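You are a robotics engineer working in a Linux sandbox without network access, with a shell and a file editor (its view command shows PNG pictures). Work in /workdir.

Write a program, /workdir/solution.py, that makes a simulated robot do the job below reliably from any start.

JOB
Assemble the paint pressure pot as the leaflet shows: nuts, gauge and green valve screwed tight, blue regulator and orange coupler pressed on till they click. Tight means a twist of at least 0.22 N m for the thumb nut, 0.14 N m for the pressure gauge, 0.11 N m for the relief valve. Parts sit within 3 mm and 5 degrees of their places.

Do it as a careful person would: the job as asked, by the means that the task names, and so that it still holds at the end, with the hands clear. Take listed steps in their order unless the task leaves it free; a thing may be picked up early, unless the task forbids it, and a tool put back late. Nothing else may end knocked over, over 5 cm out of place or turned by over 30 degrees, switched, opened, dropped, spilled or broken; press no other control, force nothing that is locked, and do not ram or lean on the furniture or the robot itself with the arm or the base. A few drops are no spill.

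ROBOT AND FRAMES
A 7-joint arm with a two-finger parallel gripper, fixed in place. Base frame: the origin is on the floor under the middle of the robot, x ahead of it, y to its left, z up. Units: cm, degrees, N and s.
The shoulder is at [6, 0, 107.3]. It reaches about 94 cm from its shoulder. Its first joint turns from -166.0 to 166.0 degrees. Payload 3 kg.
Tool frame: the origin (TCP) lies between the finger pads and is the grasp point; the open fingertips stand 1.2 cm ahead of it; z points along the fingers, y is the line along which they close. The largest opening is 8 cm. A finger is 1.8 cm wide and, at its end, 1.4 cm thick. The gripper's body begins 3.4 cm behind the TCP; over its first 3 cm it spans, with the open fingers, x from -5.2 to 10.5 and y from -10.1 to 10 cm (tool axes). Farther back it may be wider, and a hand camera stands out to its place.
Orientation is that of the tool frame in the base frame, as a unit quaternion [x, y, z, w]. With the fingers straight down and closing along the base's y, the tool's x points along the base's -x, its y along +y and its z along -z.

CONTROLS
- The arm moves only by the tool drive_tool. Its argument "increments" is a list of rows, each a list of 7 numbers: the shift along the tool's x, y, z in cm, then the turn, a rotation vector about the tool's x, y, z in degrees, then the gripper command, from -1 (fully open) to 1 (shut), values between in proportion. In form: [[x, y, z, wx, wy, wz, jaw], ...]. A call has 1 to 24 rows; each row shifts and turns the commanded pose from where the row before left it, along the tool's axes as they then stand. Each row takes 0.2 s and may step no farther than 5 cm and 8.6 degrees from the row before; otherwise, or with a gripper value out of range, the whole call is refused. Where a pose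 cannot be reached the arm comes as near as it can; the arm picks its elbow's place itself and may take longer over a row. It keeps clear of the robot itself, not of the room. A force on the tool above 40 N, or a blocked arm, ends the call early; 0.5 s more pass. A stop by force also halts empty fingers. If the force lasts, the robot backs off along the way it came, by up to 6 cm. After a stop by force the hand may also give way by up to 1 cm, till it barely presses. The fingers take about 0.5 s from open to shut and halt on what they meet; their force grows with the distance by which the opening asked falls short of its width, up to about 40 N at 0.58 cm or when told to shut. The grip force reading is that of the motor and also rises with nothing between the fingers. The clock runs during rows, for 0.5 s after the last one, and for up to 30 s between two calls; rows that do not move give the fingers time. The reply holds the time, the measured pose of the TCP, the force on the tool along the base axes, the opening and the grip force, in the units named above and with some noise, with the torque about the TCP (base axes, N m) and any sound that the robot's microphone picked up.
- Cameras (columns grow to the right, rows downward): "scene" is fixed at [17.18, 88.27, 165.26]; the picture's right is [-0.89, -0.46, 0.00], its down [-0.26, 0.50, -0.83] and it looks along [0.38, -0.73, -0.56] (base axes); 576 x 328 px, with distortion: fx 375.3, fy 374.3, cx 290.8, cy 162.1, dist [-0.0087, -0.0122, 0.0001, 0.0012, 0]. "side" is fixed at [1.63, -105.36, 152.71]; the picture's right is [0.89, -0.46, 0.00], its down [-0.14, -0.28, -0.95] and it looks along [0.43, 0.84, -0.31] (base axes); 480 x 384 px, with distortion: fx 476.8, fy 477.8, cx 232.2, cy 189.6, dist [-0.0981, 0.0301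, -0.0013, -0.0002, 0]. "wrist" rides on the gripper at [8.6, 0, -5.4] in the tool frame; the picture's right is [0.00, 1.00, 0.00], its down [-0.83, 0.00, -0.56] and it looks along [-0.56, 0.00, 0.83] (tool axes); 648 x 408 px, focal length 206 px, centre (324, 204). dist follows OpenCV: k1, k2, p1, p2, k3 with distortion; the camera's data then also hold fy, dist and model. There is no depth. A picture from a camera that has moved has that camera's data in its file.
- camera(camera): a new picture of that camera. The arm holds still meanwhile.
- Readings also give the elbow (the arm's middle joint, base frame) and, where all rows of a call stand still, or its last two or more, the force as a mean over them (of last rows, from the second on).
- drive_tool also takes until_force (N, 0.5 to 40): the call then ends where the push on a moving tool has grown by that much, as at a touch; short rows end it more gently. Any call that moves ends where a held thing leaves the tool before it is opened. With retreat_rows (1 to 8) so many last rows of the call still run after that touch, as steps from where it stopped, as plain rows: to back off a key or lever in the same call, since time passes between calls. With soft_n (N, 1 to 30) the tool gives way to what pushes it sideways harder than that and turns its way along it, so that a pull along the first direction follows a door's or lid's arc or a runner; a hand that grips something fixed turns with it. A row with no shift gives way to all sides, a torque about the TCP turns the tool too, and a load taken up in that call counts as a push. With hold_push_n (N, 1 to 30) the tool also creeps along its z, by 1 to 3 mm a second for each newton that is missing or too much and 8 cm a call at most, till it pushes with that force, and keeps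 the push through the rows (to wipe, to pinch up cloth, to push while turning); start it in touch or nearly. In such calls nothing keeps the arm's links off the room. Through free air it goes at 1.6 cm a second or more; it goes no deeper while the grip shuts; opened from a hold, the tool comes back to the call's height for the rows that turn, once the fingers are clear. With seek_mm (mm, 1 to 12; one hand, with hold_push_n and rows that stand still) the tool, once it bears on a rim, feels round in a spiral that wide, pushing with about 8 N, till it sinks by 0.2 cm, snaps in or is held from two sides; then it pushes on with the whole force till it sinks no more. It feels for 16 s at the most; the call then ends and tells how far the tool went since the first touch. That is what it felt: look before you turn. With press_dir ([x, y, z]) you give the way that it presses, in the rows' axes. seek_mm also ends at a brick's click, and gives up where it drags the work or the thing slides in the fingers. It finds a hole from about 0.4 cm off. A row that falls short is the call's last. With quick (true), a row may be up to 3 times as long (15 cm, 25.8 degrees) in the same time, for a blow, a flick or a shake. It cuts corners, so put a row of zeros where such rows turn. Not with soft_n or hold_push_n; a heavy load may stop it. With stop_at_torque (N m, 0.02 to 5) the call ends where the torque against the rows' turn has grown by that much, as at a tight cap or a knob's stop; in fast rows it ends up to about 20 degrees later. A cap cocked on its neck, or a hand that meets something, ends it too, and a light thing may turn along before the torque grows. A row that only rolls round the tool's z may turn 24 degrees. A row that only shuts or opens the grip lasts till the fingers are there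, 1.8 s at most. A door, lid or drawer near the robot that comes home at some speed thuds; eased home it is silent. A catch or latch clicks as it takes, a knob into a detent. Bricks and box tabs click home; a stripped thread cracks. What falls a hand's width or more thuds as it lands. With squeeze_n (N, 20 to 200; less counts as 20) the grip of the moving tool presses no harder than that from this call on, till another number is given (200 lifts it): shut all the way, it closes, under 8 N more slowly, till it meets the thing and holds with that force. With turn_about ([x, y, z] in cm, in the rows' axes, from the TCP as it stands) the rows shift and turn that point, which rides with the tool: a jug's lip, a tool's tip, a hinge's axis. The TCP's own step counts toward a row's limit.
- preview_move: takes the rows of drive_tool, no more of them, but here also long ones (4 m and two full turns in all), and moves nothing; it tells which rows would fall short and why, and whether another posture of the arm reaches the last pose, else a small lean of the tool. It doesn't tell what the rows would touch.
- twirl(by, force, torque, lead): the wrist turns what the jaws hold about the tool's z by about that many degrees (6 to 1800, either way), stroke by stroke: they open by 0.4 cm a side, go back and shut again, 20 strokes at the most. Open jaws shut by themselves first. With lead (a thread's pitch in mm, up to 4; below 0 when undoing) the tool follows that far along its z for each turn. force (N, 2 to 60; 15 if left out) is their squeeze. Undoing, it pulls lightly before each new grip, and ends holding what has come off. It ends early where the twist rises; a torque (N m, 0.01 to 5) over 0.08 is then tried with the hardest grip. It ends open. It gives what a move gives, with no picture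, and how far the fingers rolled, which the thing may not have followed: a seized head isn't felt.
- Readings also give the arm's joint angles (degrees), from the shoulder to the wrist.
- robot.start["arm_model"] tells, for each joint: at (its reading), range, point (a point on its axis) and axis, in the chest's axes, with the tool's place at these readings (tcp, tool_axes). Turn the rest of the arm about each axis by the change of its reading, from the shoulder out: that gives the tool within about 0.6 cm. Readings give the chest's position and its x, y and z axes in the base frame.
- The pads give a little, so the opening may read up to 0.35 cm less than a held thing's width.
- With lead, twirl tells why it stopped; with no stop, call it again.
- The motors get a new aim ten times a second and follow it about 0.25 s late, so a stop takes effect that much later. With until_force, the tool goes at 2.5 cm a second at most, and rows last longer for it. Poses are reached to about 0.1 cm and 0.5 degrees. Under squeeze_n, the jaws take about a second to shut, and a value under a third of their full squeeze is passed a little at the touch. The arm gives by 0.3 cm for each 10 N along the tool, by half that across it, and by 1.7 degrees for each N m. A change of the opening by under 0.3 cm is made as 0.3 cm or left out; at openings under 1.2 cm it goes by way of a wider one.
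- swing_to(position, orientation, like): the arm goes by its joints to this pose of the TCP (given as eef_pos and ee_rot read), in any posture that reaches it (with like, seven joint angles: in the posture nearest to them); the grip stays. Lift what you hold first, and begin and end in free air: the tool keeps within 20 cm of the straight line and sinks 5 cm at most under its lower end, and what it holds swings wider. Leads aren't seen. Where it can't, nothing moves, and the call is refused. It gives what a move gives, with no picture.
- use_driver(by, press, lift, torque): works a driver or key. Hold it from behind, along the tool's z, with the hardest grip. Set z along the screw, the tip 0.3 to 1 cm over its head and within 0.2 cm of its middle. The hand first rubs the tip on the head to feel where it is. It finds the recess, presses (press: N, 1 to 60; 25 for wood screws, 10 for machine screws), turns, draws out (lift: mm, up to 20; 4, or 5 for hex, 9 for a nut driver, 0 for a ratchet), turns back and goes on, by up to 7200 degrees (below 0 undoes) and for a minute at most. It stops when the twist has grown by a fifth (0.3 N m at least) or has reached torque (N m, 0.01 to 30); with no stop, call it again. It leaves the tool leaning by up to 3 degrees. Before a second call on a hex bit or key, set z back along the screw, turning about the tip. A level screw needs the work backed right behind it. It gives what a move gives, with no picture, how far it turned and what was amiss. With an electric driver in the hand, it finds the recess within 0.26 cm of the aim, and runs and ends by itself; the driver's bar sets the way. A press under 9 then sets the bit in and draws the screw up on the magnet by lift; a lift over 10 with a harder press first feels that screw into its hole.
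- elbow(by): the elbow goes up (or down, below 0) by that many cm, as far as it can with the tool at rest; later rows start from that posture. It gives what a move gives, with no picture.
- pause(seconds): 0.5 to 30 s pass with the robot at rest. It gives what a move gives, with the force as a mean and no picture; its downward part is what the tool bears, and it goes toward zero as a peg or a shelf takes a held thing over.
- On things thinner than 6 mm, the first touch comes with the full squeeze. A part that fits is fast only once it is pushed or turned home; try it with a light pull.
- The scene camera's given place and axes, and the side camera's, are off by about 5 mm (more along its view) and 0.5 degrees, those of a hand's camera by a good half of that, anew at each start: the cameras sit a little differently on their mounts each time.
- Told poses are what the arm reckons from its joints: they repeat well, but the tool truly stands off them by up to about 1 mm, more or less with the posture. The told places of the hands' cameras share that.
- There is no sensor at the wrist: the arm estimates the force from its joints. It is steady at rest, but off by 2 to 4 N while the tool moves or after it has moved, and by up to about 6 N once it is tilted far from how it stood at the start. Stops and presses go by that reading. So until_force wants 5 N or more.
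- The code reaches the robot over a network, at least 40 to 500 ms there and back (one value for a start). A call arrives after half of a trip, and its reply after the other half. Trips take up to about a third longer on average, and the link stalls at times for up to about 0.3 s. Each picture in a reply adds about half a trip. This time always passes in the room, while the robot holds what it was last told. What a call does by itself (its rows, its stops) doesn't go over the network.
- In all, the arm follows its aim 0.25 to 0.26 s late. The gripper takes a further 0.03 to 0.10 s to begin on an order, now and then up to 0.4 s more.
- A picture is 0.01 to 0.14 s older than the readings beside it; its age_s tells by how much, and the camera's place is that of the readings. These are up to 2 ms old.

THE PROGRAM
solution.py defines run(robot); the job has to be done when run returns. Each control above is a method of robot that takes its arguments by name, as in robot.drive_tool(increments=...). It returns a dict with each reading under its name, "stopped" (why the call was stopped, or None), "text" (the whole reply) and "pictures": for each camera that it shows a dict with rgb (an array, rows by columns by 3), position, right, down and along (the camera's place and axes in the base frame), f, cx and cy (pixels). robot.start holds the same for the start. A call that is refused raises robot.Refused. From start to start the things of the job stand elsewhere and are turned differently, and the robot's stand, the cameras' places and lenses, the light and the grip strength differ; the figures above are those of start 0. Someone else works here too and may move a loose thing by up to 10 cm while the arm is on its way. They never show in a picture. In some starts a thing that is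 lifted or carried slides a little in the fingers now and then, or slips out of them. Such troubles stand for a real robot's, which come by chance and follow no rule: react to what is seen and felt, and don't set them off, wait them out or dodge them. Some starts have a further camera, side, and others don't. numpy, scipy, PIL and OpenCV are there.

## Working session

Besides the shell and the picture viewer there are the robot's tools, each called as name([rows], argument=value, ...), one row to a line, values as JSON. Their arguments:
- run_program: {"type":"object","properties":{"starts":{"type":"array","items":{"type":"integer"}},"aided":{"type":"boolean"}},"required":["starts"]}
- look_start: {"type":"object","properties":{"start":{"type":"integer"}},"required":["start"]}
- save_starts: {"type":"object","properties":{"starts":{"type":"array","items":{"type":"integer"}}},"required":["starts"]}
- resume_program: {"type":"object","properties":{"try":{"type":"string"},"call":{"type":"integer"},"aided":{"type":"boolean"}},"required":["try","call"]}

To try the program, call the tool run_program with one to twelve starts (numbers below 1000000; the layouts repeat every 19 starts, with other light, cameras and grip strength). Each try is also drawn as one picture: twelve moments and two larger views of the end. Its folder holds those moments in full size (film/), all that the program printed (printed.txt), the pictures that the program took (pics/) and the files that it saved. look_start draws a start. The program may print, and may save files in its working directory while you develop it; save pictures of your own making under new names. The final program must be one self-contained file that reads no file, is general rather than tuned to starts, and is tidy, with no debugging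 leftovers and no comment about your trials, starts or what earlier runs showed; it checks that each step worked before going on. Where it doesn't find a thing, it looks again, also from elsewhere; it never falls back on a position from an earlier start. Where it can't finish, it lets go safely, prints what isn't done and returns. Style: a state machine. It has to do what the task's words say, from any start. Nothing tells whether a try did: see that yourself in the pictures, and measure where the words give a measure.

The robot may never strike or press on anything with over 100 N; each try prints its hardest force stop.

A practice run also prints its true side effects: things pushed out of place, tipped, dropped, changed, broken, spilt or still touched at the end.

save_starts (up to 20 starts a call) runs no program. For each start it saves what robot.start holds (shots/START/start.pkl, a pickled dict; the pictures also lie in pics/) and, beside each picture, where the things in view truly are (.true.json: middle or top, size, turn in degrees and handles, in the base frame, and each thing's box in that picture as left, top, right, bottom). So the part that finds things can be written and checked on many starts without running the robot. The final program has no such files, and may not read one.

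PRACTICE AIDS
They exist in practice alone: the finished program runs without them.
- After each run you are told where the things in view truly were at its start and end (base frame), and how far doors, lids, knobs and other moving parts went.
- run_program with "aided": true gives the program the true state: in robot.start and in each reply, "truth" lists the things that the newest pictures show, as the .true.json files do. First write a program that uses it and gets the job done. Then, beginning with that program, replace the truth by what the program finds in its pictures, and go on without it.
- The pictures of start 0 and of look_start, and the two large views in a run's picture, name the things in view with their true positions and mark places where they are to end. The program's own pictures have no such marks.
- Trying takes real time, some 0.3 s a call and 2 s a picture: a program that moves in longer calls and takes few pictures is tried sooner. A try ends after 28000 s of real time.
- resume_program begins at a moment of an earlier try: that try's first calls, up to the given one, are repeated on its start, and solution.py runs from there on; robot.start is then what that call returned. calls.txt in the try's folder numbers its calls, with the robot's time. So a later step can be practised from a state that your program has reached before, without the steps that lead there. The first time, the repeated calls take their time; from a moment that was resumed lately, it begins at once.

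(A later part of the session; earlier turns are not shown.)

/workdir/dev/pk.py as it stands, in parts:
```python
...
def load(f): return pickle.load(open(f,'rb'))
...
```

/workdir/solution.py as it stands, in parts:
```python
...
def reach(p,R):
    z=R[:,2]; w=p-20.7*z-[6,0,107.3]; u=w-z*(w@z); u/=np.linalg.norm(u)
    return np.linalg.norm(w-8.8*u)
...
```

View /workdir/v/a.png

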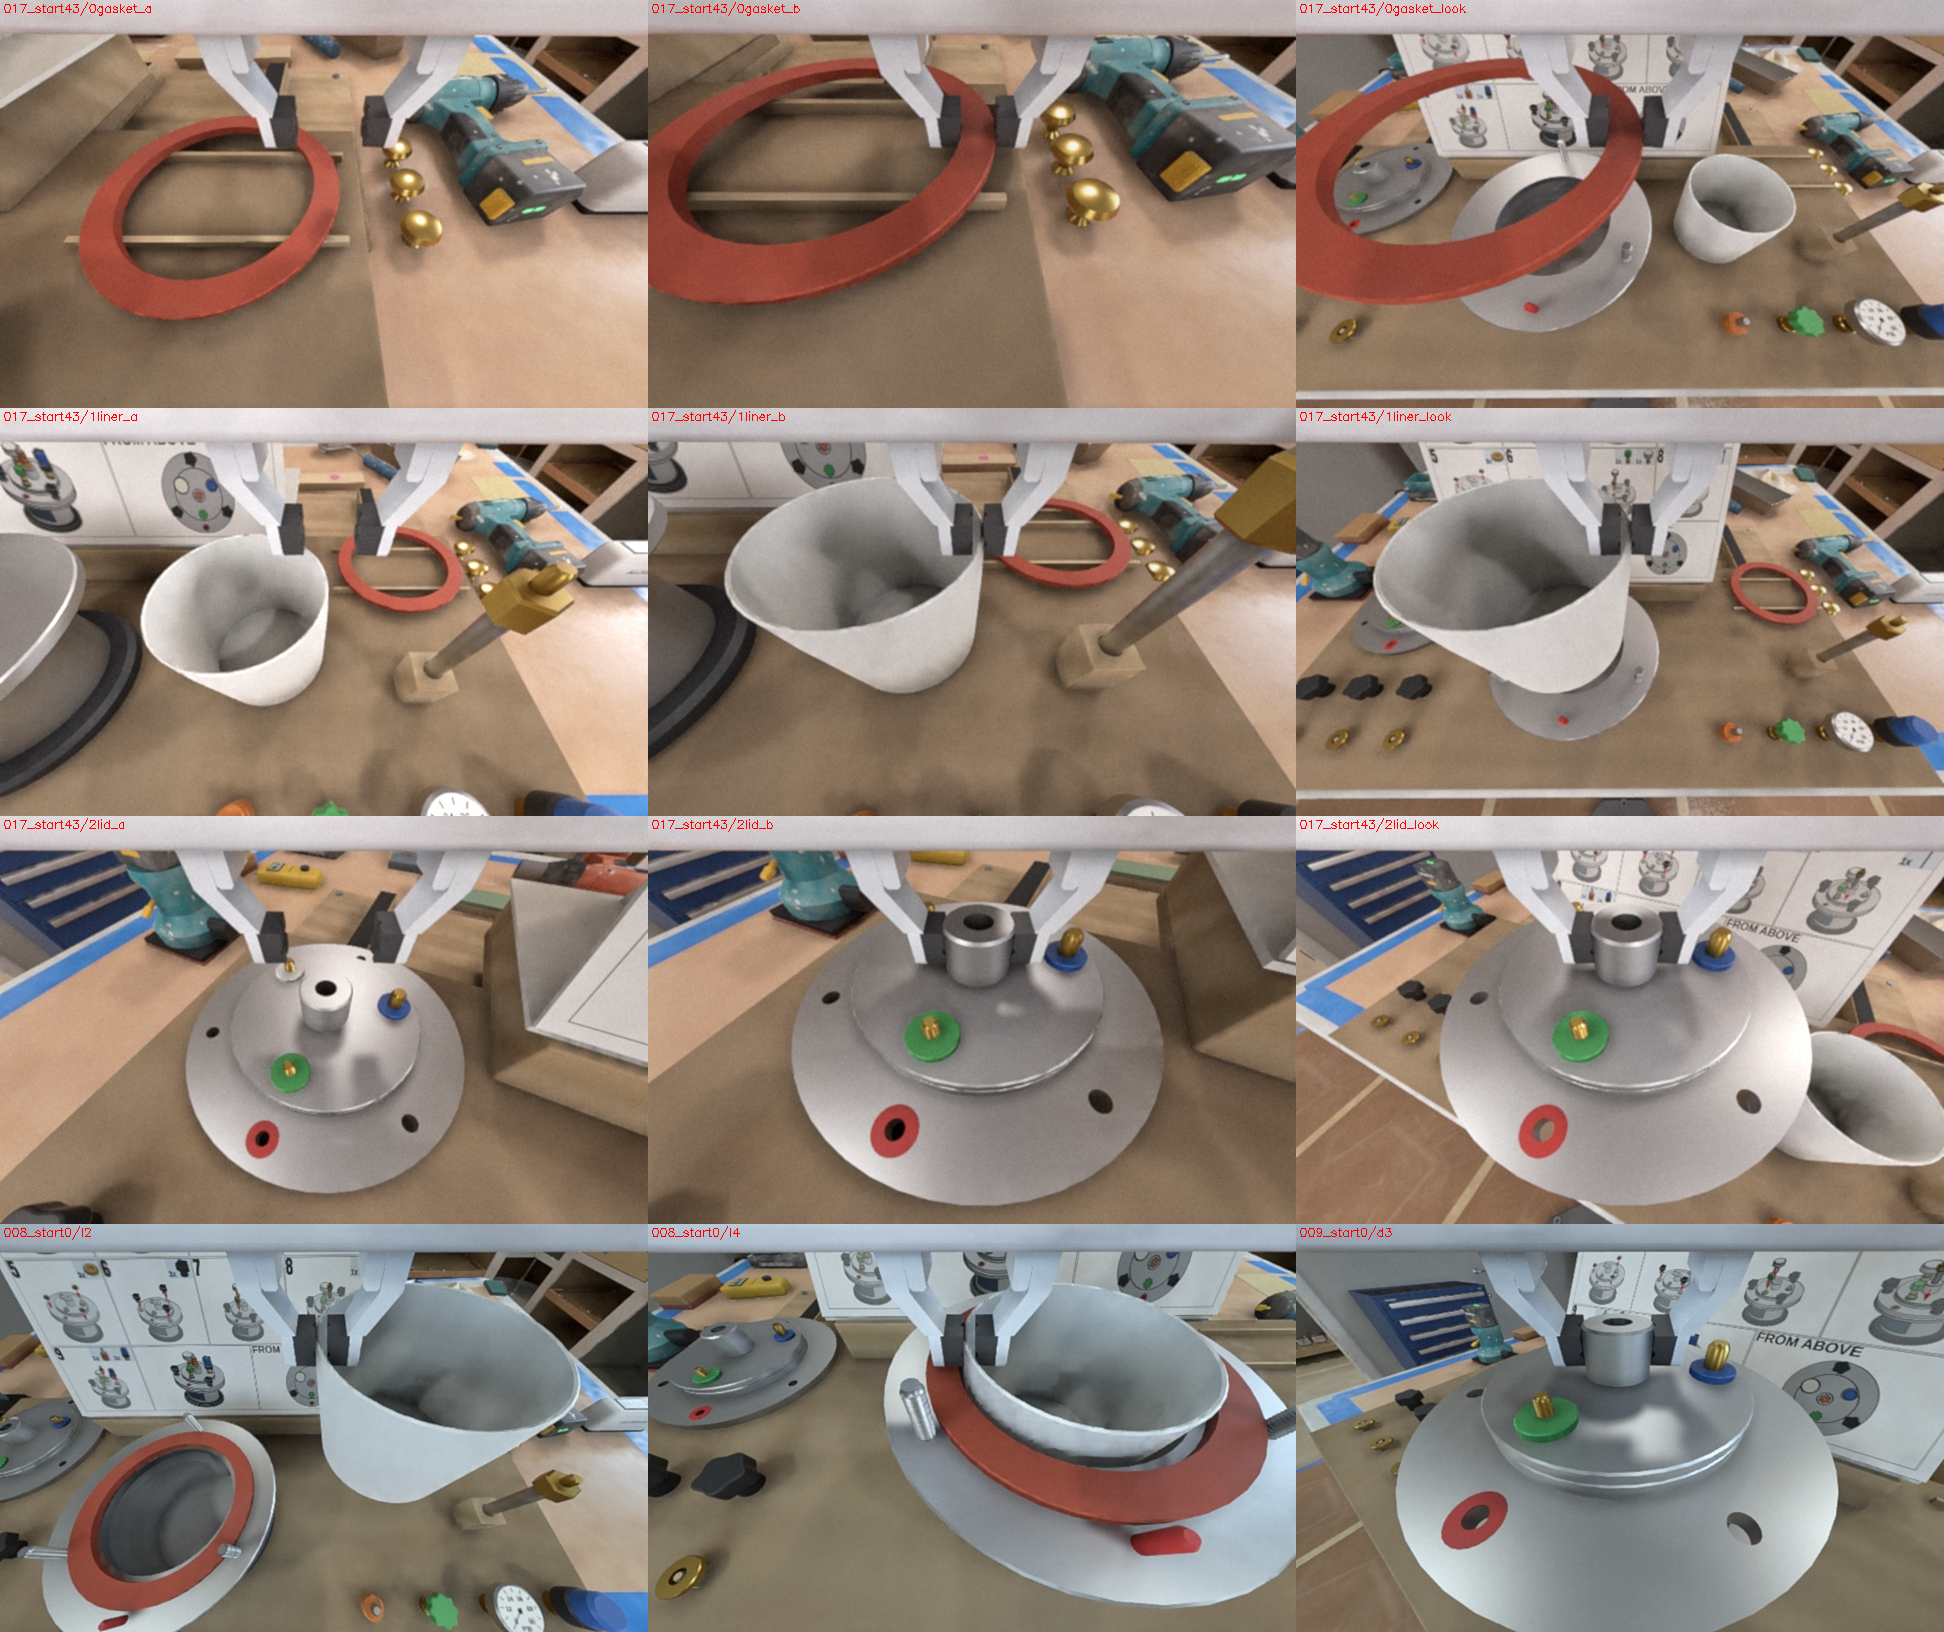

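```bash
mkdir -p /workdir/src; cd /workdir; cat > src/10_geometry.py <<'E'
"""Assemble the paint pressure pot, guided by the wrist camera and by touch.

Every part is modelled as a few coloured cylinders. Those models are fitted to the edges in the
pictures (on the board, in the hand and on the pot) and also keep the hand clear of obstacles.
Units are cm, degrees and N; a pose is a 4 x 4 matrix.
"""
import math
from collections import namedtuple

import cv2
import numpy as np
from scipy.spatial.transform import Rotation

UP = np.array([0.0, 0.0, 1.0])


# ---------------------------------------------------------------- poses

def rotation(vector):
    """Rotation matrix for a rotation vector in degrees."""
    return cv2.Rodrigues(np.radians(np.asarray(vector, float)))[0]


def rotation_vector(matrix):
    return Rotation.from_matrix(matrix).as_rotvec(degrees=True)


def pose(position=(0, 0, 0), axes=None):
    result = np.eye(4)
    result[:3, 3] = position
    if axes is not None:
        result[:3, :3] = axes
    return result


def spin(angle):
    return rotation((0, 0, angle))


def inverse(frame):
    return pose(-frame[:3, 3] @ frame[:3, :3], frame[:3, :3].T)


def carried(frame, points):
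    """Points given in a frame, in the coordinates of that frame's parent."""
    return np.asarray(points, float) @ frame[:3, :3].T + frame[:3, 3]


def shifted(frame, shift):
    return pose(frame[:3, 3] + shift, frame[:3, :3])


def polar(radius, angle, height=0.0):
    return np.array([radius * math.cos(math.radians(angle)), radius * math.sin(math.radians(angle)), height])


def bearing(vector):
    return math.degrees(math.atan2(vector[1], vector[0]))


def tilt(frame):
    return math.degrees(math.acos(np.clip(frame[2, 2], -1, 1)))


def levelled(frame):
    return pose(frame[:3, 3], spin(bearing((frame[0, 0] + frame[1, 1], frame[1, 0] - frame[0, 1]))))


def wrapped(angle, period=360.0):
    return (angle + period / 2) % period - period / 2


def apart(first, second):
    """Level distance between two poses."""
    return float(np.linalg.norm(first[:2, 3] - second[:2, 3]))


# ---------------------------------------------------------------- shapes

RED, ORANGE, BRASS, GREEN, BLUE, BLACK, STEEL, WHITE, SHADE, WOOD = range(10)
UNKNOWN = -1


def solid(colour, radius, low, high, bore=0.0, at=(0, 0)):
    return [(at[0], at[1], radius, bore, low, high, colour)]


def circle_of(angles, distance, colour, radius, low, high):
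    return sum((solid(colour, radius, low, high, at=polar(distance, angle)) for angle in angles), [])


class Shape:
    """A body made of cylinders and tubes that stand along its own z axis."""

    def __init__(self, solids):
        self.solids = list(solids)
        table = np.array(self.solids, float)
        self.centre, self.radius, self.bore = table[:, :2], table[:, 2], table[:, 3]
        self.low, self.high, self.colour = table[:, 4], table[:, 5], table[:, 6].astype(int)
        self.reach = np.linalg.norm(self.centre, axis=1) + self.radius
        self.width, self.height = self.reach.max(), self.high.max()

    def cast(self, eye, rays):
        """For each ray from the eye, how far it goes till it meets a solid, and which one that is."""
        start = eye[:2] - self.centre
        square = np.maximum((rays[:, :2] ** 2).sum(1), 1e-12)[:, None]
        nearest = -(rays[:, :2] @ start.T) / square
        miss = (start ** 2).sum(1) / square - nearest ** 2
        outer, inner = self.radius ** 2 / square - miss, self.bore ** 2 / square - miss
        chord, hole = np.sqrt(np.maximum(outer, 0)), np.sqrt(np.maximum(inner, 0))
        climb = np.where(np.abs(rays[:, 2:]) < 1e-9, 1e-9, rays[:, 2:])
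        at_low, at_high = (self.low - eye[2]) / climb, (self.high - eye[2]) / climb
        enter = np.maximum(np.minimum(at_low, at_high), nearest - chord)
        enter = np.where(np.abs(enter - nearest) < hole, nearest + hole, enter)
        leave = np.minimum(np.maximum(at_low, at_high), nearest + chord)
        depth = np.where((outer > 0) & (enter < leave) & (enter > 0), enter, np.inf)
        index = depth.argmin(1)
        return depth[np.arange(len(rays)), index], index

    def contour(self, eye, spacing):
        """Points and tangents on the rims and on the sides as seen from the eye, with their solids."""
        pieces = []
        for index, (x, y, outer, bore, low, high, _) in enumerate(self.solids):
            for radius in (outer, bore) if bore else (outer,):
                count = int(np.clip(2 * math.pi * radius / spacing, 10, 110))
                angles = np.arange(count) * 2 * math.pi / count
                cos, sin, zero = np.cos(angles), np.sin(angles), np.zeros(count)
                for height in (low, high) if high - low > 0.03 else (high,):
                    pieces.append([x + radius * cos, y + radius * sin, zero + height, -sin, cos, zero, zero + index])
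            distance = math.hypot(eye[0] - x, eye[1] - y)
            count = min(int((high - low) / spacing), 24)
            if distance > outer and count:
                heights, zero = low + (np.arange(count) + 0.5) / count * (high - low), np.zeros(count)
                for side in (-1, 1):
                    angle = math.atan2(eye[1] - y, eye[0] - x) + side * math.acos(outer / distance)
                    pieces.append([zero + x + outer * math.cos(angle), zero + y + outer * math.sin(angle),
                                   heights, zero, zero, zero + 1, zero + index])
        table = np.hstack(pieces).T
        return table[:, :3], table[:, 3:6], table[:, 6].astype(int)

    def distance(self, points):
        """How far each point is from the body; below zero inside it."""
        radial = np.linalg.norm(points[:, None, :2] - self.centre, axis=2)
        across = np.maximum(radial - self.radius, np.where(self.bore > 0, self.bore - radial, -np.inf))
        along = np.maximum(self.low - points[:, 2:], points[:, 2:] - self.high)
        outside = np.hypot(np.maximum(across, 0), np.maximum(along, 0))
        return (outside + np.minimum(np.maximum(across, along), 0)).min(1)

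    def skin(self, spacing=1.5):
        """Points spread over the outside of the body."""
        points = []
        for x, y, radius, _, low, high, _ in self.solids:
            for height in np.linspace(low, high, 2 + int((high - low) / spacing)):
                points += [polar(radius, angle, height) + (x, y, 0)
                           for angle in np.linspace(0, 360, 6 + int(2 * math.pi * radius / spacing), endpoint=False)]
        return np.array(points)

E
cat > src/20_shapes.py <<'E'
STUDS, STUD_CIRCLE, PIN = (0, 120, 240), 8.1, 180
PORT_CIRCLE, GREEN_PORT, WHITE_PORT, BLUE_PORT = 4.7, 180, 60, 300
POT_HEIGHT = 9.2

POT = Shape(solid(STEEL, 9.54, -0.8, 0, bore=5.56) + solid(SHADE, 5.56, -0.02, -0.01)
            + circle_of(STUDS, STUD_CIRCLE, STEEL, 0.4, 0, 2.8) + circle_of([PIN], STUD_CIRCLE, RED, 0.3, 0, 1.9))
GASKET = Shape(solid(RED, 7.55, 0, 0.6, bore=5.8))
LINER = Shape(solid(WHITE, 5.45, 0, 9.4))
LID = Shape(solid(STEEL, 9.58, 0, 0.8) + solid(STEEL, 6.1, 0.8, 2.4) + solid(STEEL, 1.55, 2.4, 4.6)
            + solid(SHADE, 0.6, 4.6, 4.61) + circle_of(STUDS, STUD_CIRCLE, SHADE, 0.45, 0.8, 0.81)
            + circle_of([PIN], STUD_CIRCLE, RED, 0.88, 0.8, 0.82) + circle_of([PIN], STUD_CIRCLE, UNKNOWN, 0.4, 0.82, 0.83)
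            + circle_of([GREEN_PORT], PORT_CIRCLE, GREEN, 1.1, 2.4, 2.6)
            + circle_of([BLUE_PORT], PORT_CIRCLE, BLUE, 1.1, 2.4, 2.6)
            + circle_of([GREEN_PORT, WHITE_PORT], PORT_CIRCLE, BRASS, 0.3, 2.6, 3.4)
            + circle_of([BLUE_PORT], PORT_CIRCLE, BRASS, 0.45, 2.6, 3.7))
WASHER = Shape(solid(BRASS, 1.1, 0, 0.4) + solid(UNKNOWN, 0.45, 0.4, 0.41))
NUT = Shape(solid(BLACK, 0.95, 0, 1.4) + solid(BLACK, 1.35, 1.4, 2.7)
            + circle_of(range(0, 360, 72), 1.1, BLACK, 0.55, 1.4, 2.7))
VALVE = Shape(solid(BRASS, 0.78, 0, 1.0) + solid(BRASS, 0.68, 1.0, 2.6) + solid(GREEN, 1.2, 2.6, 4.0))
GAUGE = Shape(solid(BRASS, 0.87, 0, 1.0) + solid(BRASS, 0.7, 1.0, 2.8) + solid(STEEL, 2.0, 2.8, 4.2)
              + solid(WHITE, 1.76, 4.2, 4.4))
TUBE = Shape(solid(STEEL, 0.55, 0, 11.9) + solid(BRASS, 1.07, 11.9, 13.4) + solid(BRASS, 0.38, 13.4, 14.4))
COUPLER = Shape(solid(ORANGE, 1.0, 0, 2.0) + solid(STEEL, 0.4, 2.0, 3.6))
REGULATOR = Shape(solid(BRASS, 1.05, 0, 1.3) + solid(BLACK, 1.6, 1.3, 3.3) + solid(BLUE, 1.4, 3.3, 5.1)
                  + solid(BLUE, 1.15, 5.1, 5.3))

E
cat > dev/stats.py <<'E'
import glob,pickle,sys
exec(open('/workdir/src/10_geometry.py').read()); exec(open('/workdir/src/20_shapes.py').read())
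S={'gasket':GASKET,'liner':LINER,'pot lid':LID,'washer':WASHER,'nut':NUT,'valve':VALVE,'gauge':GAUGE,'tube':TUBE,'coupler':COUPLER,'regulator':REGULATOR,'pot body':POT}
N='RED ORANGE BRASS GREEN BLUE BLACK STEEL WHITE SHADE'.split()
D={}
for f in sorted(glob.glob('/workdir/runs/017_start*/*_[ab].pkl')+glob.glob('/workdir/runs/017_start*/*_look.pkl')):
    d=pickle.load(open(f,'rb')); w=d['pictures']['wrist']; C=pose(w['position'],np.array([w['right'],w['down'],w['along']]).T)
    me=f.split('/')[-1].split('_')[0].lstrip('0123456789')
    v,u=np.mgrid[0:408:2,0:648:2]; rays=np.stack([(u+.5-324)/206.2,(v+.5-204)/206.2,u*0+1.],-1).reshape(-1,3)@C[:3,:3].T
    rgb=w['rgb'][::2,::2]; ref=np.median(w['rgb'][394:406,100:550].reshape(-1,3),0)
    st=f.split('/')[-2]
    D.setdefault(('ref',st),[]).append(ref[None])
    for t in d['truth']:
        k=[k for k in S if k in t['name']]
        if not k or not (me in k[0] or k[0]=='pot body' and 'look' in f and me not in('gasket','liner','lid')): continue
        if k[0]!='pot body' and np.linalg.norm(np.array(t['centre'])-d['pose'][0])>12 : continue
        sh=S[k[0]]; T=pose(np.array(t['centre'])+[.06,-.085,-sh.height/2 if sh is not POT else 3.2],spin(t['yaw']+90)); I=inverse(T)
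        dep,ix=sh.cast(carried(I,C[:3,3]),rays@I[:3,:3].T); lab=np.where(np.isfinite(dep),sh.colour[ix],-2).reshape(v.shape)
        ok=(v<255)|((np.abs(u-324)<12)&(v<350))
        for c in set(sh.colour)-{-1}:
            m=cv2.erode((lab==c).astype(np.uint8),np.ones((5,5),np.uint8)).astype(bool)&ok
            if m.sum(): D.setdefault((k[0],N[c]),[]).append(rgb[m][::max(1,m.sum()//60)])
        if f.endswith('_a.pkl') and k[0] in('washer','nut','valve','coupler','gauge','pot lid'):
            b=(lab>-2).astype(np.uint8); m=(cv2.dilate(b,np.ones((15,15),np.uint8))>cv2.dilate(b,np.ones((7,7),np.uint8)))&(v<240); D.setdefault(('board',''),[]).append(rgb[m][::10])
for k in sorted(D):
    x=np.vstack(D[k]).astype(np.float32); h=cv2.cvtColor(x[None]/255,cv2.COLOR_RGB2HSV)[0]; h[:,0]=(h[:,0]+60)%360-60
    q=lambda a,s:' '.join(f'{v*s:4.0f}' for v in np.percentile(a,[2,10,50,90,98]))
    print(f'{k[0]:10s}{k[1]:12s}{len(x):6d} H',q(h[:,0],1),'| S',q(h[:,1],100),'| V',q(h[:,2],255),np.median(x,0))
pickle.dump(D,open('/workdir/dev/colours.pkl','wb'))
E
python3 dev/stats.py
```

```text
board                   5176 H   26   28   31   33   34 | S   31   33   36   42   45 | V   69   89  119  142  159 [119.  97.  75.]
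coupler   ORANGE        1808 H   20   22   24   26   29 | S   36   60   73   78   81 | V   91  116  156  201  217 [156.  89.  44.]
coupler   STEEL         1577 H  -60    0   28  240  272 | S    1    2    5   47   70 | V   54   82  122  188  210 [120. 112. 111.]
gasket    RED           1465 H    7    9   10   13   31 | S   33   57   65   69   72 | V   70  100  135  161  175 [135.  63.  48.]
gauge     BRASS          820 H   26   30   33   36   39 | S   13   39   77   88   96 | V   65   77   98  131  190 [97.5 64.  23. ]
gauge     STEEL         1700 H   14   20   28   33   36 | S    6   12   29   58   85 | V   75   81   94  127  178 [94. 79. 65.]
gauge     WHITE         1736 H    7   17   29   37   41 | S    4    5    8   16   22 | V   71  112  167  220  245 [166.5 158.  151. ]
liner     WHITE         1403 H  -30   15   32   44  270 | S    1    2    9   18   29 | V   50   78  149  211  224 [149. 143. 136.]
nut       BLACK         5179 H  -54    0   22   36  240 | S    3    6   13   30   40 | V   21   28   47   80  110 [47. 43. 41.]
pot body  SHADE         4678 H  -15   10   25   33   40 | S    3    6   14   22   27 | V   52   65   85  104  113 [85. 78. 73.]
pot body  STEEL         4640 H    0   13   25   32   36 | S    5    7   11   19   25 | V  104  124  158  211  241 [158. 148. 141.]
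pot lid   BLUE            23 H   15   19  222  227  235 | S    8   11   40   55   67 | V   40   63  109  151  173 [ 55.  73. 108.]
pot lid   BRASS          593 H   34   37   51  126  221 | S   14   41   51   67   74 | V   67   81  120  186  231 [ 89. 108.  58.]
pot lid   GREEN         1802 H   32   56  124  129  132 | S    4   11   47   51   60 | V   79   93  118  139  161 [ 67. 118.  70.]
pot lid   RED           1499 H    0    2    3   30   35 | S    5   11   63   69   83 | V   21  113  159  189  203 [159.  66.  61.]
pot lid   SHADE          858 H    0   15   26   34  117 | S    3    6   16   50   75 | V    4   21   77  195  224 [76.5 68.  61. ]
pot lid   STEEL         1464 H  -20    7   25   34   90 | S    2    5   10   18   32 | V   83  100  131  176  215 [131. 123. 118.]
ref       017_start38     39 H  239  245  251  258  292 | S    4    5    5    6    6 | V  174  191  204  224  226 [194. 192. 204.]
ref       017_start39     38 H    6    8    9   15   18 | S    3    4    4    5    7 | V  156  160  178  189  194 [178.  171.5 170. ]
ref       017_start40     37 H  -60  -41  -30  -17   -6 | S    2    2    2    3    4 | V  173  174  185  199  203 [185. 180. 181.]
ref       017_start42     38 H  -60  -60  -45  285  286 | S    2    2    2    3    4 | V  173  178  191  202  205 [189.5 186.  189.5]
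ref       017_start43     39 H  -30  -21  -10   -5    1 | S    3    3    3    4    5 | V  191  194  208  223  224 [208. 201. 203.]
ref       017_start45     39 H   -0   25   48  243  270 | S    1    1    5   16   20 | V  116  123  149  184  194 [148.  144.5 136. ]
ref       017_start46     36 H  -60  -60  -25    0   13 | S    1    1    1    2    5 | V  177  180  190  202  207 [190.  187.5 188.5]
ref       017_start47     39 H   29   30   34   37   39 | S    6    6    7    8   11 | V  167  172  183  195  202 [183. 177. 170.]
regulator BLACK         1613 H  -60  -40   24  255  280 | S    2    4    8   46   77 | V   35   40   51   84  120 [50. 47. 45.]
regulator BLUE          1656 H   31  217  219  223  236 | S    6   45   59   67   68 | V   68   88  155  180  190 [ 59.  94. 155.]
tube      BRASS         1600 H   24   31   35   39   50 | S   17   45   72   83   88 | V   68   82  106  165  250 [106.  74.  30.]
tube      STEEL         1609 H    1   21   29   34   35 | S    6   16   30   38   45 | V   64   77   97  124  165 [97. 83. 70.]
valve     BRASS         1571 H   27   31   34   37   62 | S   16   44   77   85   98 | V   61   72   90  122  185 [90. 61. 21.]
valve     GREEN         1624 H   34  112  124  129  132 | S   34   40   46   53   75 | V   76   89  123  152  162 [ 66. 123.  69.]
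washer    BRASS         3039 H   23   30   36   39   47 | S    8   23   62   78   87 | V   57   78  111  210  255 [111.  85.  45.]
```

```bash
cd /workdir; cat > src/30_vision.py <<'E'
# ---------------------------------------------------------------- the hand's own shape

def box(xs, ys, zs):
    return [(x, y, z) for x in xs for y in ys for z in zs]


def finger_points(gap, side):
    """Points on one finger in the tool frame, from its tip to the gripper's body."""
    points = []
    for z, inner, outer, half in ((1.2, 0, 1.4, 0.9), (0.3, 0, 1.4, 0.9), (-0.7, 0, 1.5, 0.9),
                                  (-2.0, 0.4, 1.9, 1.1), (-3.4, 0.8, 2.3, 1.3)):
        points += box((-half, 0, half), side * (gap / 2 + np.array([inner, (inner + outer) / 2, outer])), [z])
    return np.array(points)


HAND_BODY = np.array(
    box((-2, 0, 2), np.linspace(-10.1, 10.1, 13), (-3.4, -6, -9)) + box((-5.2, -3.5), (-1.5, 0, 1.5), (-4.5, -8))
    + box((7.5, 9.3, 11.1), (-1.8, 0, 1.8), (-4.4, -6.2, -8)) + box((4, 6), (-1.5, 1.5), (-7,))
    + [polar(5.5, angle, z) for angle in range(0, 360, 30) for z in (-11, -16, -22)])


# ---------------------------------------------------------------- pictures

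def ramp(value, low, high):
    return np.clip((value - low) / (high - low), 0, 1)


def likeness(rgb, colour):
    """How much each pixel looks like one of the named colours, from 0 to 1."""
    hue, sat, value = cv2.split(cv2.cvtColor(np.maximum(rgb, 1), cv2.COLOR_RGB2HSV))

    def near(centre, inner, outer):
        return ramp(np.abs(wrapped(hue - centre)), outer, inner)

    if colour == RED:
        return ramp(sat, 0.38, 0.52) * near(5, 9, 14)
    if colour == ORANGE:
        return ramp(sat, 0.45, 0.6) * near(23, 6, 10)
    if colour == BRASS:
        return ramp(sat + 0.02 * np.clip(hue - 32, 0, 18), 0.45, 0.62) * near(42, 14, 20)
    if colour == GREEN:
        return ramp(sat, 0.18, 0.35) * near(125, 30, 55)
    if colour == BLUE:
        return ramp(sat, 0.25, 0.42) * near(221, 15, 30)
    if colour == BLACK:
        return ramp(value, 95, 55) * ramp(sat * value, 28, 14)
    if colour == STEEL:
        return ramp(sat, 0.33, 0.15) * ramp(value, 55, 90)
    if colour == WHITE:
        return 0.5 * ramp(sat, 0.33, 0.15) * ramp(value, 40, 70) + 0.5 * ramp(rgb[..., 2], 90, 200)
    if colour == SHADE:
        return -1.6 * np.log(rgb[..., 2].clip(5) / 255)
    return np.zeros_like(value)


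class Camera:
    """What is learnt about the wrist camera: its seat on the hand and its colour cast."""

    def __init__(self, picture, tool):
        self.mount = inverse(tool) @ self.told(picture)
        self.correction = np.eye(4)
        self.gains = np.ones(3, np.float32)

    @staticmethod
    def told(picture):
        axes = np.array([picture['right'], picture['down'], picture['along']], float).T
        return pose(picture['position'], Rotation.from_matrix(axes).as_matrix())


Edges = namedtuple('Edges', 'points normals pixels weights solids')


class Sight:
    """One picture of the wrist camera."""

    def __init__(self, camera, picture, gap):
        self.camera, self.gap = camera, gap
        self.told = camera.told(picture)
        self.tool = self.told @ inverse(camera.mount)
        self.focal = picture['f']
        self.middle = np.array([picture['cx'], picture['cy']]) - 0.5
        self.rgb = cv2.GaussianBlur(np.asarray(picture['rgb'], np.float32) * camera.gains, (0, 0), 0.7)
        self.size = np.array(self.rgb.shape[1::-1])
        self.fingers = np.zeros(self.rgb.shape[:2], np.uint8)
        for side in (-1, 1):
            corners = self.project(carried(self.tool, finger_points(gap, side)))
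            cv2.fillConvexPoly(self.fingers, cv2.convexHull(corners.round().astype(np.int32)), 1)
        self.fingers = cv2.dilate(self.fingers, np.ones((9, 9), np.uint8))
        self.last_row = self.project(carried(self.tool, [(2, 0, -3.4)]))[0, 1] - 12

    @property
    def frame(self):
        return self.told @ self.camera.correction

    def project(self, points):
        local = carried(inverse(self.frame), points)
        return local[..., :2] / np.maximum(local[..., 2:], 1e-3) * self.focal + self.middle

    def rays(self, pixels):
        local = np.column_stack([(pixels - self.middle) / self.focal, np.ones(len(pixels))])
        return local / np.linalg.norm(local, axis=1)[:, None] @ self.frame[:3, :3].T

    def sample(self, pixels):
        pixels = pixels.astype(np.float32)
        return cv2.remap(self.rgb, pixels[..., 0], pixels[..., 1], cv2.INTER_CUBIC, borderMode=cv2.BORDER_REPLICATE)

    def shows(self, points):
        """Which points are inside the picture and not behind the hand."""
        pixels = self.project(points)
        inside = ((pixels > 3) & (pixels < self.size - 4)).all(-1) & (pixels[..., 1] < self.last_row)
        index = np.clip(pixels, 0, self.size - 1).astype(int)
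        local = carried(inverse(self.tool), points)
        in_front = (np.abs(local[..., 1]) < self.gap / 2 + 0.15) | (local[..., 0] > 1.4)
        return inside & (in_front | (self.fingers[index[..., 1], index[..., 0]] == 0))

    def plan(self, centre, half, step):
        """The picture laid on a level plane round a point: colours, what is seen, and the grid's points."""
        ticks = np.arange(-half, half + step / 2, step)
        grid = np.stack(np.broadcast_arrays(centre[0] + ticks[:, None], centre[1] + ticks, centre[2]), -1)
        return self.sample(self.project(grid)), self.shows(grid), grid

    def scan(self, bodies, pixels):
        """Depth and colour of the nearest of the modelled bodies at each pixel."""
        eye, rays = self.frame[:3, 3], self.rays(pixels)
        depth, colour = np.full(len(rays), np.inf), np.full(len(rays), UNKNOWN)
        for shape, frame in bodies:
            far, index = shape.cast(carried(inverse(frame), eye), rays @ frame[:3, :3])
            colour = np.where(far < depth, shape.colour[index], colour)
            depth = np.minimum(far, depth)
        return depth, colour

    def outline(self, shape, frame, others):
        """Where the shape should show a change of colour: points, image normals and the colours on both sides."""
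        eye = self.frame[:3, 3]
        local, tangents, solids = shape.contour(
            carried(inverse(frame), eye), 3 * np.linalg.norm(frame[:3, 3] - eye) / self.focal)
        keep = self.shows(carried(frame, local)) & (shape.colour[solids] != UNKNOWN)
        local, tangents, solids = local[keep], tangents[keep], solids[keep]
        points, own = carried(frame, local), shape.colour[solids]
        pixels = self.project(points)
        normals = (self.project(carried(frame, local + 0.01 * tangents)) - pixels) @ [[0, -1], [1, 0]]
        normals /= np.linalg.norm(normals, axis=1)[:, None] + 1e-12
        bodies = [(shape, frame), *others]
        (depth_a, side_a), (depth_b, side_b) = (self.scan(bodies, pixels + way * 0.4 * normals) for way in (-1, 1))
        lead = np.linalg.norm(points - eye, axis=1)
        own_depth = np.where(side_a == own, depth_a, depth_b)
        keep = (((side_a == own) != (side_b == own)) & (np.minimum(depth_a, depth_b) > lead - 0.7)
                & (own_depth < lead + 0.7))
        normals[side_b == own] *= -1
        return points[keep], normals[keep], own[keep], np.where(side_a == own, side_b, side_a)[keep], solids[keep]

    def edges(self, shape, frame, others, span):
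        """Search up to span pixels to both sides of the outline for the change of colour it calls for."""
        points, normals, own, other, solids = self.outline(shape, frame, others)
        pixels, weights = self.project(points), np.zeros(len(points))
        offsets = np.arange(-span - 2, span + 2.1, 0.5)
        for inner, outer in set(zip(own, other)):
            rows = np.flatnonzero((own == inner) & (other == outer))
            profile = self.sample(pixels[rows, None] + offsets[:, None] * normals[rows, None])
            match = likeness(profile, inner)
            if outer == SHADE:
                match = -likeness(profile, SHADE)
            step = np.clip(match[:, :-6] - match[:, 6:], 0, 1)
            slope = np.linalg.norm(profile[:, 4:-2] - profile[:, 2:-4], axis=2)
            merit = step * slope * (1 - 0.5 * (offsets[3:-3] / (span + 1)) ** 2)
            line, peak = np.arange(len(rows)), merit[:, 1:-1].argmax(1) + 1
            before, top, after = (slope[line, peak + k] for k in (-1, 0, 1))
            nudge = np.clip(0.25 * (after - before) / np.maximum(2 * top - before - after, 1e-3), -0.5, 0.5)
            pixels[rows] += (offsets[peak + 3] + nudge)[:, None] * normals[rows]
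            weights[rows] = ramp(step[line, peak], 0.12, 0.4) * (top > 3)
        return Edges(points, normals, pixels, weights, solids)


Fit = namedtuple('Fit', 'frame support count')


def fit(sights, shape, frame, leeway, others=(), spans=(8, 4, 2), about=None, camera_leeway=(0,) * 6):
    """Move a shape till its outline lies on the edges in the sights.

    leeway tells how far it may be off: along and round the axes of the pose `about`. The support
    is the share of the visible outline that has an edge on it, count the length of that outline.
    """
    about = pose(carried(frame, (0, 0, shape.height / 2))) if about is None else about
    camera, leeway = sights[0].camera, np.array([*leeway, *camera_leeway], float)
    start, start_correction, change = frame, camera.correction, np.zeros(12)
    support = count = 0
    for span in spans:
        found = [(sight, sight.edges(shape, frame, others, span)) for sight in sights]
        found = [(sight, edges, carried(inverse(frame), edges.points)) for sight, edges in found]
        weights = np.concatenate([edges.weights for _, edges, _ in found])
        count = len(weights)
        if weights.sum() < 5:
            return Fit(frame, 0.0, count)
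        for _ in range(4):
            errors, slopes = (np.concatenate(part) for part in zip(*(
                edge_errors(sight, edges, carried(frame, local), about) for sight, edges, local in found)))
            trust = weights / (1 + (errors / (0.3 * span)) ** 2) ** 2 * min(1, 25 * len(sights) / count) / 0.3 ** 2
            slopes = slopes * leeway
            change -= np.linalg.solve(slopes.T @ (trust[:, None] * slopes) + np.eye(12), slopes.T @ (trust * errors) + change)
            moves = change * leeway
            frame = about @ pose(moves[:3], rotation(moves[3:6])) @ inverse(about) @ start
            camera.correction = start_correction @ pose(moves[6:9], rotation(moves[9:]))
        support = float(np.mean((weights > 0.2) & (np.abs(errors) < 1.3)))
    return Fit(frame, support, count)


def edge_errors(sight, edges, points, about):
    """Distances in pixels from the outline to its edges, and how moves of body and camera change them."""
    eye = sight.frame
    local = carried(inverse(eye), points)
    errors = ((sight.project(points) - edges.pixels) * edges.normals).sum(1)
    pull = np.column_stack([edges.normals, -(edges.normals * local[:, :2]).sum(1) / local[:, 2]])
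    pull *= sight.focal / local[:, 2:]
    along = pull @ eye[:3, :3].T @ about[:3, :3]
    lever = carried(inverse(about), points)
    return errors, np.hstack([along, np.radians(np.cross(lever, along)), -pull, -np.radians(np.cross(local, pull))])

E
cat > dev/lib.py <<'E'
import glob,pickle,sys,time,os
for _f in sorted(glob.glob('/workdir/src/[0-8]*.py')): exec(compile(open(_f).read(),_f,'exec'))
np.set_printoptions(precision=3,suppress=True,linewidth=170)
def load(f): return pickle.load(open(f,'rb'))
def cam_of(files):
    Ms=[]
    for f in files:
        d=load(f); Ms.append(Camera(d['pictures']['wrist'],pose(*d['pose'][:2])).mount)
    c=Camera(d['pictures']['wrist'],pose(*d['pose'][:2])); c.mount=pose(np.median([m[:3,3] for m in Ms],0),Rotation.from_matrix([m[:3,:3] for m in Ms]).mean().as_matrix()); return c
def sight(cam,f):
    d=load(f); s=Sight(cam,d['pictures']['wrist'],d['pose'][2]); s.truth=d.get('truth',[]); s.name=f; s.raw=d['pictures']['wrist']['rgb']; return s
def overlay(s,items,crop=None,k=3,mask=False,size=None):
    pts=np.vstack([s.project(carried(fr,sh.skin())) for sh,fr,_ in items]) if crop is None else None
    if crop is None:
        lo=np.clip(pts.min(0)-12,0,s.size-20); hi=np.clip(pts.max(0)+12,lo+20,s.size); crop=(*lo.astype(int),*hi.astype(int))
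    l,t,r,b=crop
    if size: k=size/max(r-l,b-t)
    im=cv2.resize(np.ascontiguousarray(s.raw[t:b,l:r,::-1]),None,fx=k,fy=k,interpolation=cv2.INTER_CUBIC)
    P=lambda u:tuple(int(v) for v in ((u-(l,t)+0.5)*k).round())
    for sh,fr,oth in items:
        e=s.edges(sh,fr,oth,2); u=s.project(e.points); err=np.abs(((u-e.pixels)*e.normals).sum(1))
        for a,w,x in zip(u,e.weights,err): cv2.circle(im,P(a),1,(0,255,0) if w>0.2 and x<1.3 else (255,0,255),-1)
    if mask:
        m=s.fingers.copy(); m[int(s.last_row):]=1
        for c in cv2.findContours(m,cv2.RETR_LIST,cv2.CHAIN_APPROX_SIMPLE)[0]: cv2.polylines(im,[np.array([P(p[0]) for p in c])],True,(0,255,255))
    return np.ascontiguousarray(im[::-1,::-1])
def grid(ims,cols,out,labels=None):
    H=max(i.shape[0] for i in ims); W=max(i.shape[1] for i in ims); M=np.zeros((H*((len(ims)+cols-1)//cols),W*cols,3),np.uint8)
    for n,i in enumerate(ims):
        y,x=n//cols*H,n%cols*W; M[y:y+i.shape[0],x:x+i.shape[1]]=i
        if labels: cv2.putText(M,labels[n],(x+2,y+12),0,0.42,(0,255,255))
    cv2.imwrite('/workdir/v/'+out,M)
E
cat > dev/t_cal.py <<'E'
exec(open('/workdir/dev/lib.py').read())
ims=[];K={}
for st in (20,22,25,27,29,30,34,36):
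    r=f'/workdir/runs/015_start{st}/'; cam=cam_of(glob.glob(r+'c?.pkl')); P,by=load(r+'board.pkl')
    S=[sight(cam,r+f'c{k}.pkl') for k in range(4)]; T=time.time()
    f=fit(S,POT,pose(P+[0.3,-0.2,9.5],spin(by+2)),(2,2,2,0,0,10),spans=(12,6,3,2,2),camera_leeway=(.3,.3,.3,.4,.4,.4)); T=time.time()-T
    K[st]=(cam,f.frame)
    print(st,f.frame[:3,3]-P-[0,0,9.2],round(bearing(f.frame[:,0])-by,2),round(f.support,2),f.count,cam.correction[:3,3],rotation_vector(cam.correction[:3,:3]),round(T,2))
    print('    ',[ (lambda g:(g.frame[:3,3]-f.frame[:3,3]).round(2).tolist()+[round(bearing(g.frame[:,0])-bearing(f.frame[:,0]),2)])(fit([s],POT,f.frame,(2,2,2,0,0,10),spans=(2,2))) for s in S])
    if st==25: ims+=[overlay(s,[(POT,f.frame,())],crop=(0,0,648,408),k=1.5,mask=True) for s in S]
pickle.dump({k:(c.mount,c.correction,f) for k,(c,f) in K.items()},open('/workdir/dev/cal015.pkl','wb'))
grid(ims,2,'a.png')
E
python3 dev/t_cal.py
```

```text
20 [-0.033 -0.035 -0.017] 0.02 0.92 1475 [-0.038 -0.064 -0.068] [-0.015  0.181 -0.134] 0.12
     [[0.01, 0.0, -0.01, -0.01], [0.0, -0.0, -0.02, -0.13], [-0.0, 0.0, 0.01, -0.02], [-0.0, -0.0, 0.01, 0.08]]
22 [-0.08   0.008  0.022] 0.02 0.91 1480 [ 0.076 -0.019  0.153] [ 0.092 -0.03   0.12 ] 0.15
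     [[0.0, 0.02, -0.02, -0.24], [-0.0, -0.0, -0.01, -0.24], [0.0, -0.0, 0.01, 0.0], [-0.0, -0.0, -0.01, 0.06]]
25 [-0.043 -0.129 -0.106] 0.02 0.92 1473 [-0.184 -0.31   0.065] [0.017 0.225 0.352] 0.14
     [[-0.01, -0.02, 0.03, 0.01], [0.01, -0.0, 0.01, -0.15], [-0.0, 0.01, -0.01, 0.06], [0.0, 0.0, 0.01, -0.01]]
27 [-0.013 -0.031  0.068] 0.23 0.91 1470 [-0.202  0.085 -0.047] [0.064 0.095 0.111] 0.16
     [[-0.01, -0.01, 0.0, 0.05], [0.01, -0.0, -0.01, 0.0], [-0.01, -0.01, 0.02, 0.08], [0.0, 0.0, -0.01, -0.13]]
29 [-0.054 -0.073  0.068] -0.08 0.92 1474 [-0.129 -0.074 -0.35 ] [-0.076  0.05   0.422] 0.14
     [[0.03, 0.02, -0.0, -0.09], [-0.01, -0.01, -0.01, -0.35], [0.01, 0.02, -0.0, 0.13], [0.0, -0.01, -0.0, 0.0]]
30 [-0.003 -0.046  0.003] -0.1 0.91 1470 [ 0.12   0.178 -0.292] [-0.128  0.064 -0.433] 0.09
     [[0.0, -0.0, -0.0, -0.01], [0.0, -0.0, -0.02, 0.12], [-0.0, -0.0, 0.0, -0.01], [0.0, -0.0, 0.02, -0.07]]
34 [ 0.023 -0.096  0.032] -0.09 0.91 1474 [-0.05  -0.129 -0.178] [-0.144  0.31   0.202] 0.1
     [[-0.0, -0.0, 0.01, 0.18], [0.0, -0.0, 0.0, 0.13], [-0.01, -0.01, 0.01, 0.03], [0.0, 0.0, -0.01, -0.2]]
36 [0.02  0.089 0.037] -0.15 0.91 1478 [ 0.222 -0.359 -0.197] [-0.051  0.064 -0.165] 0.11
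     [[0.0, -0.0, -0.01, 0.27], [0.01, -0.01, -0.03, -0.28], [-0.02, 0.0, 0.03, 0.18], [0.0, -0.0, 0.0, -0.23]]
```

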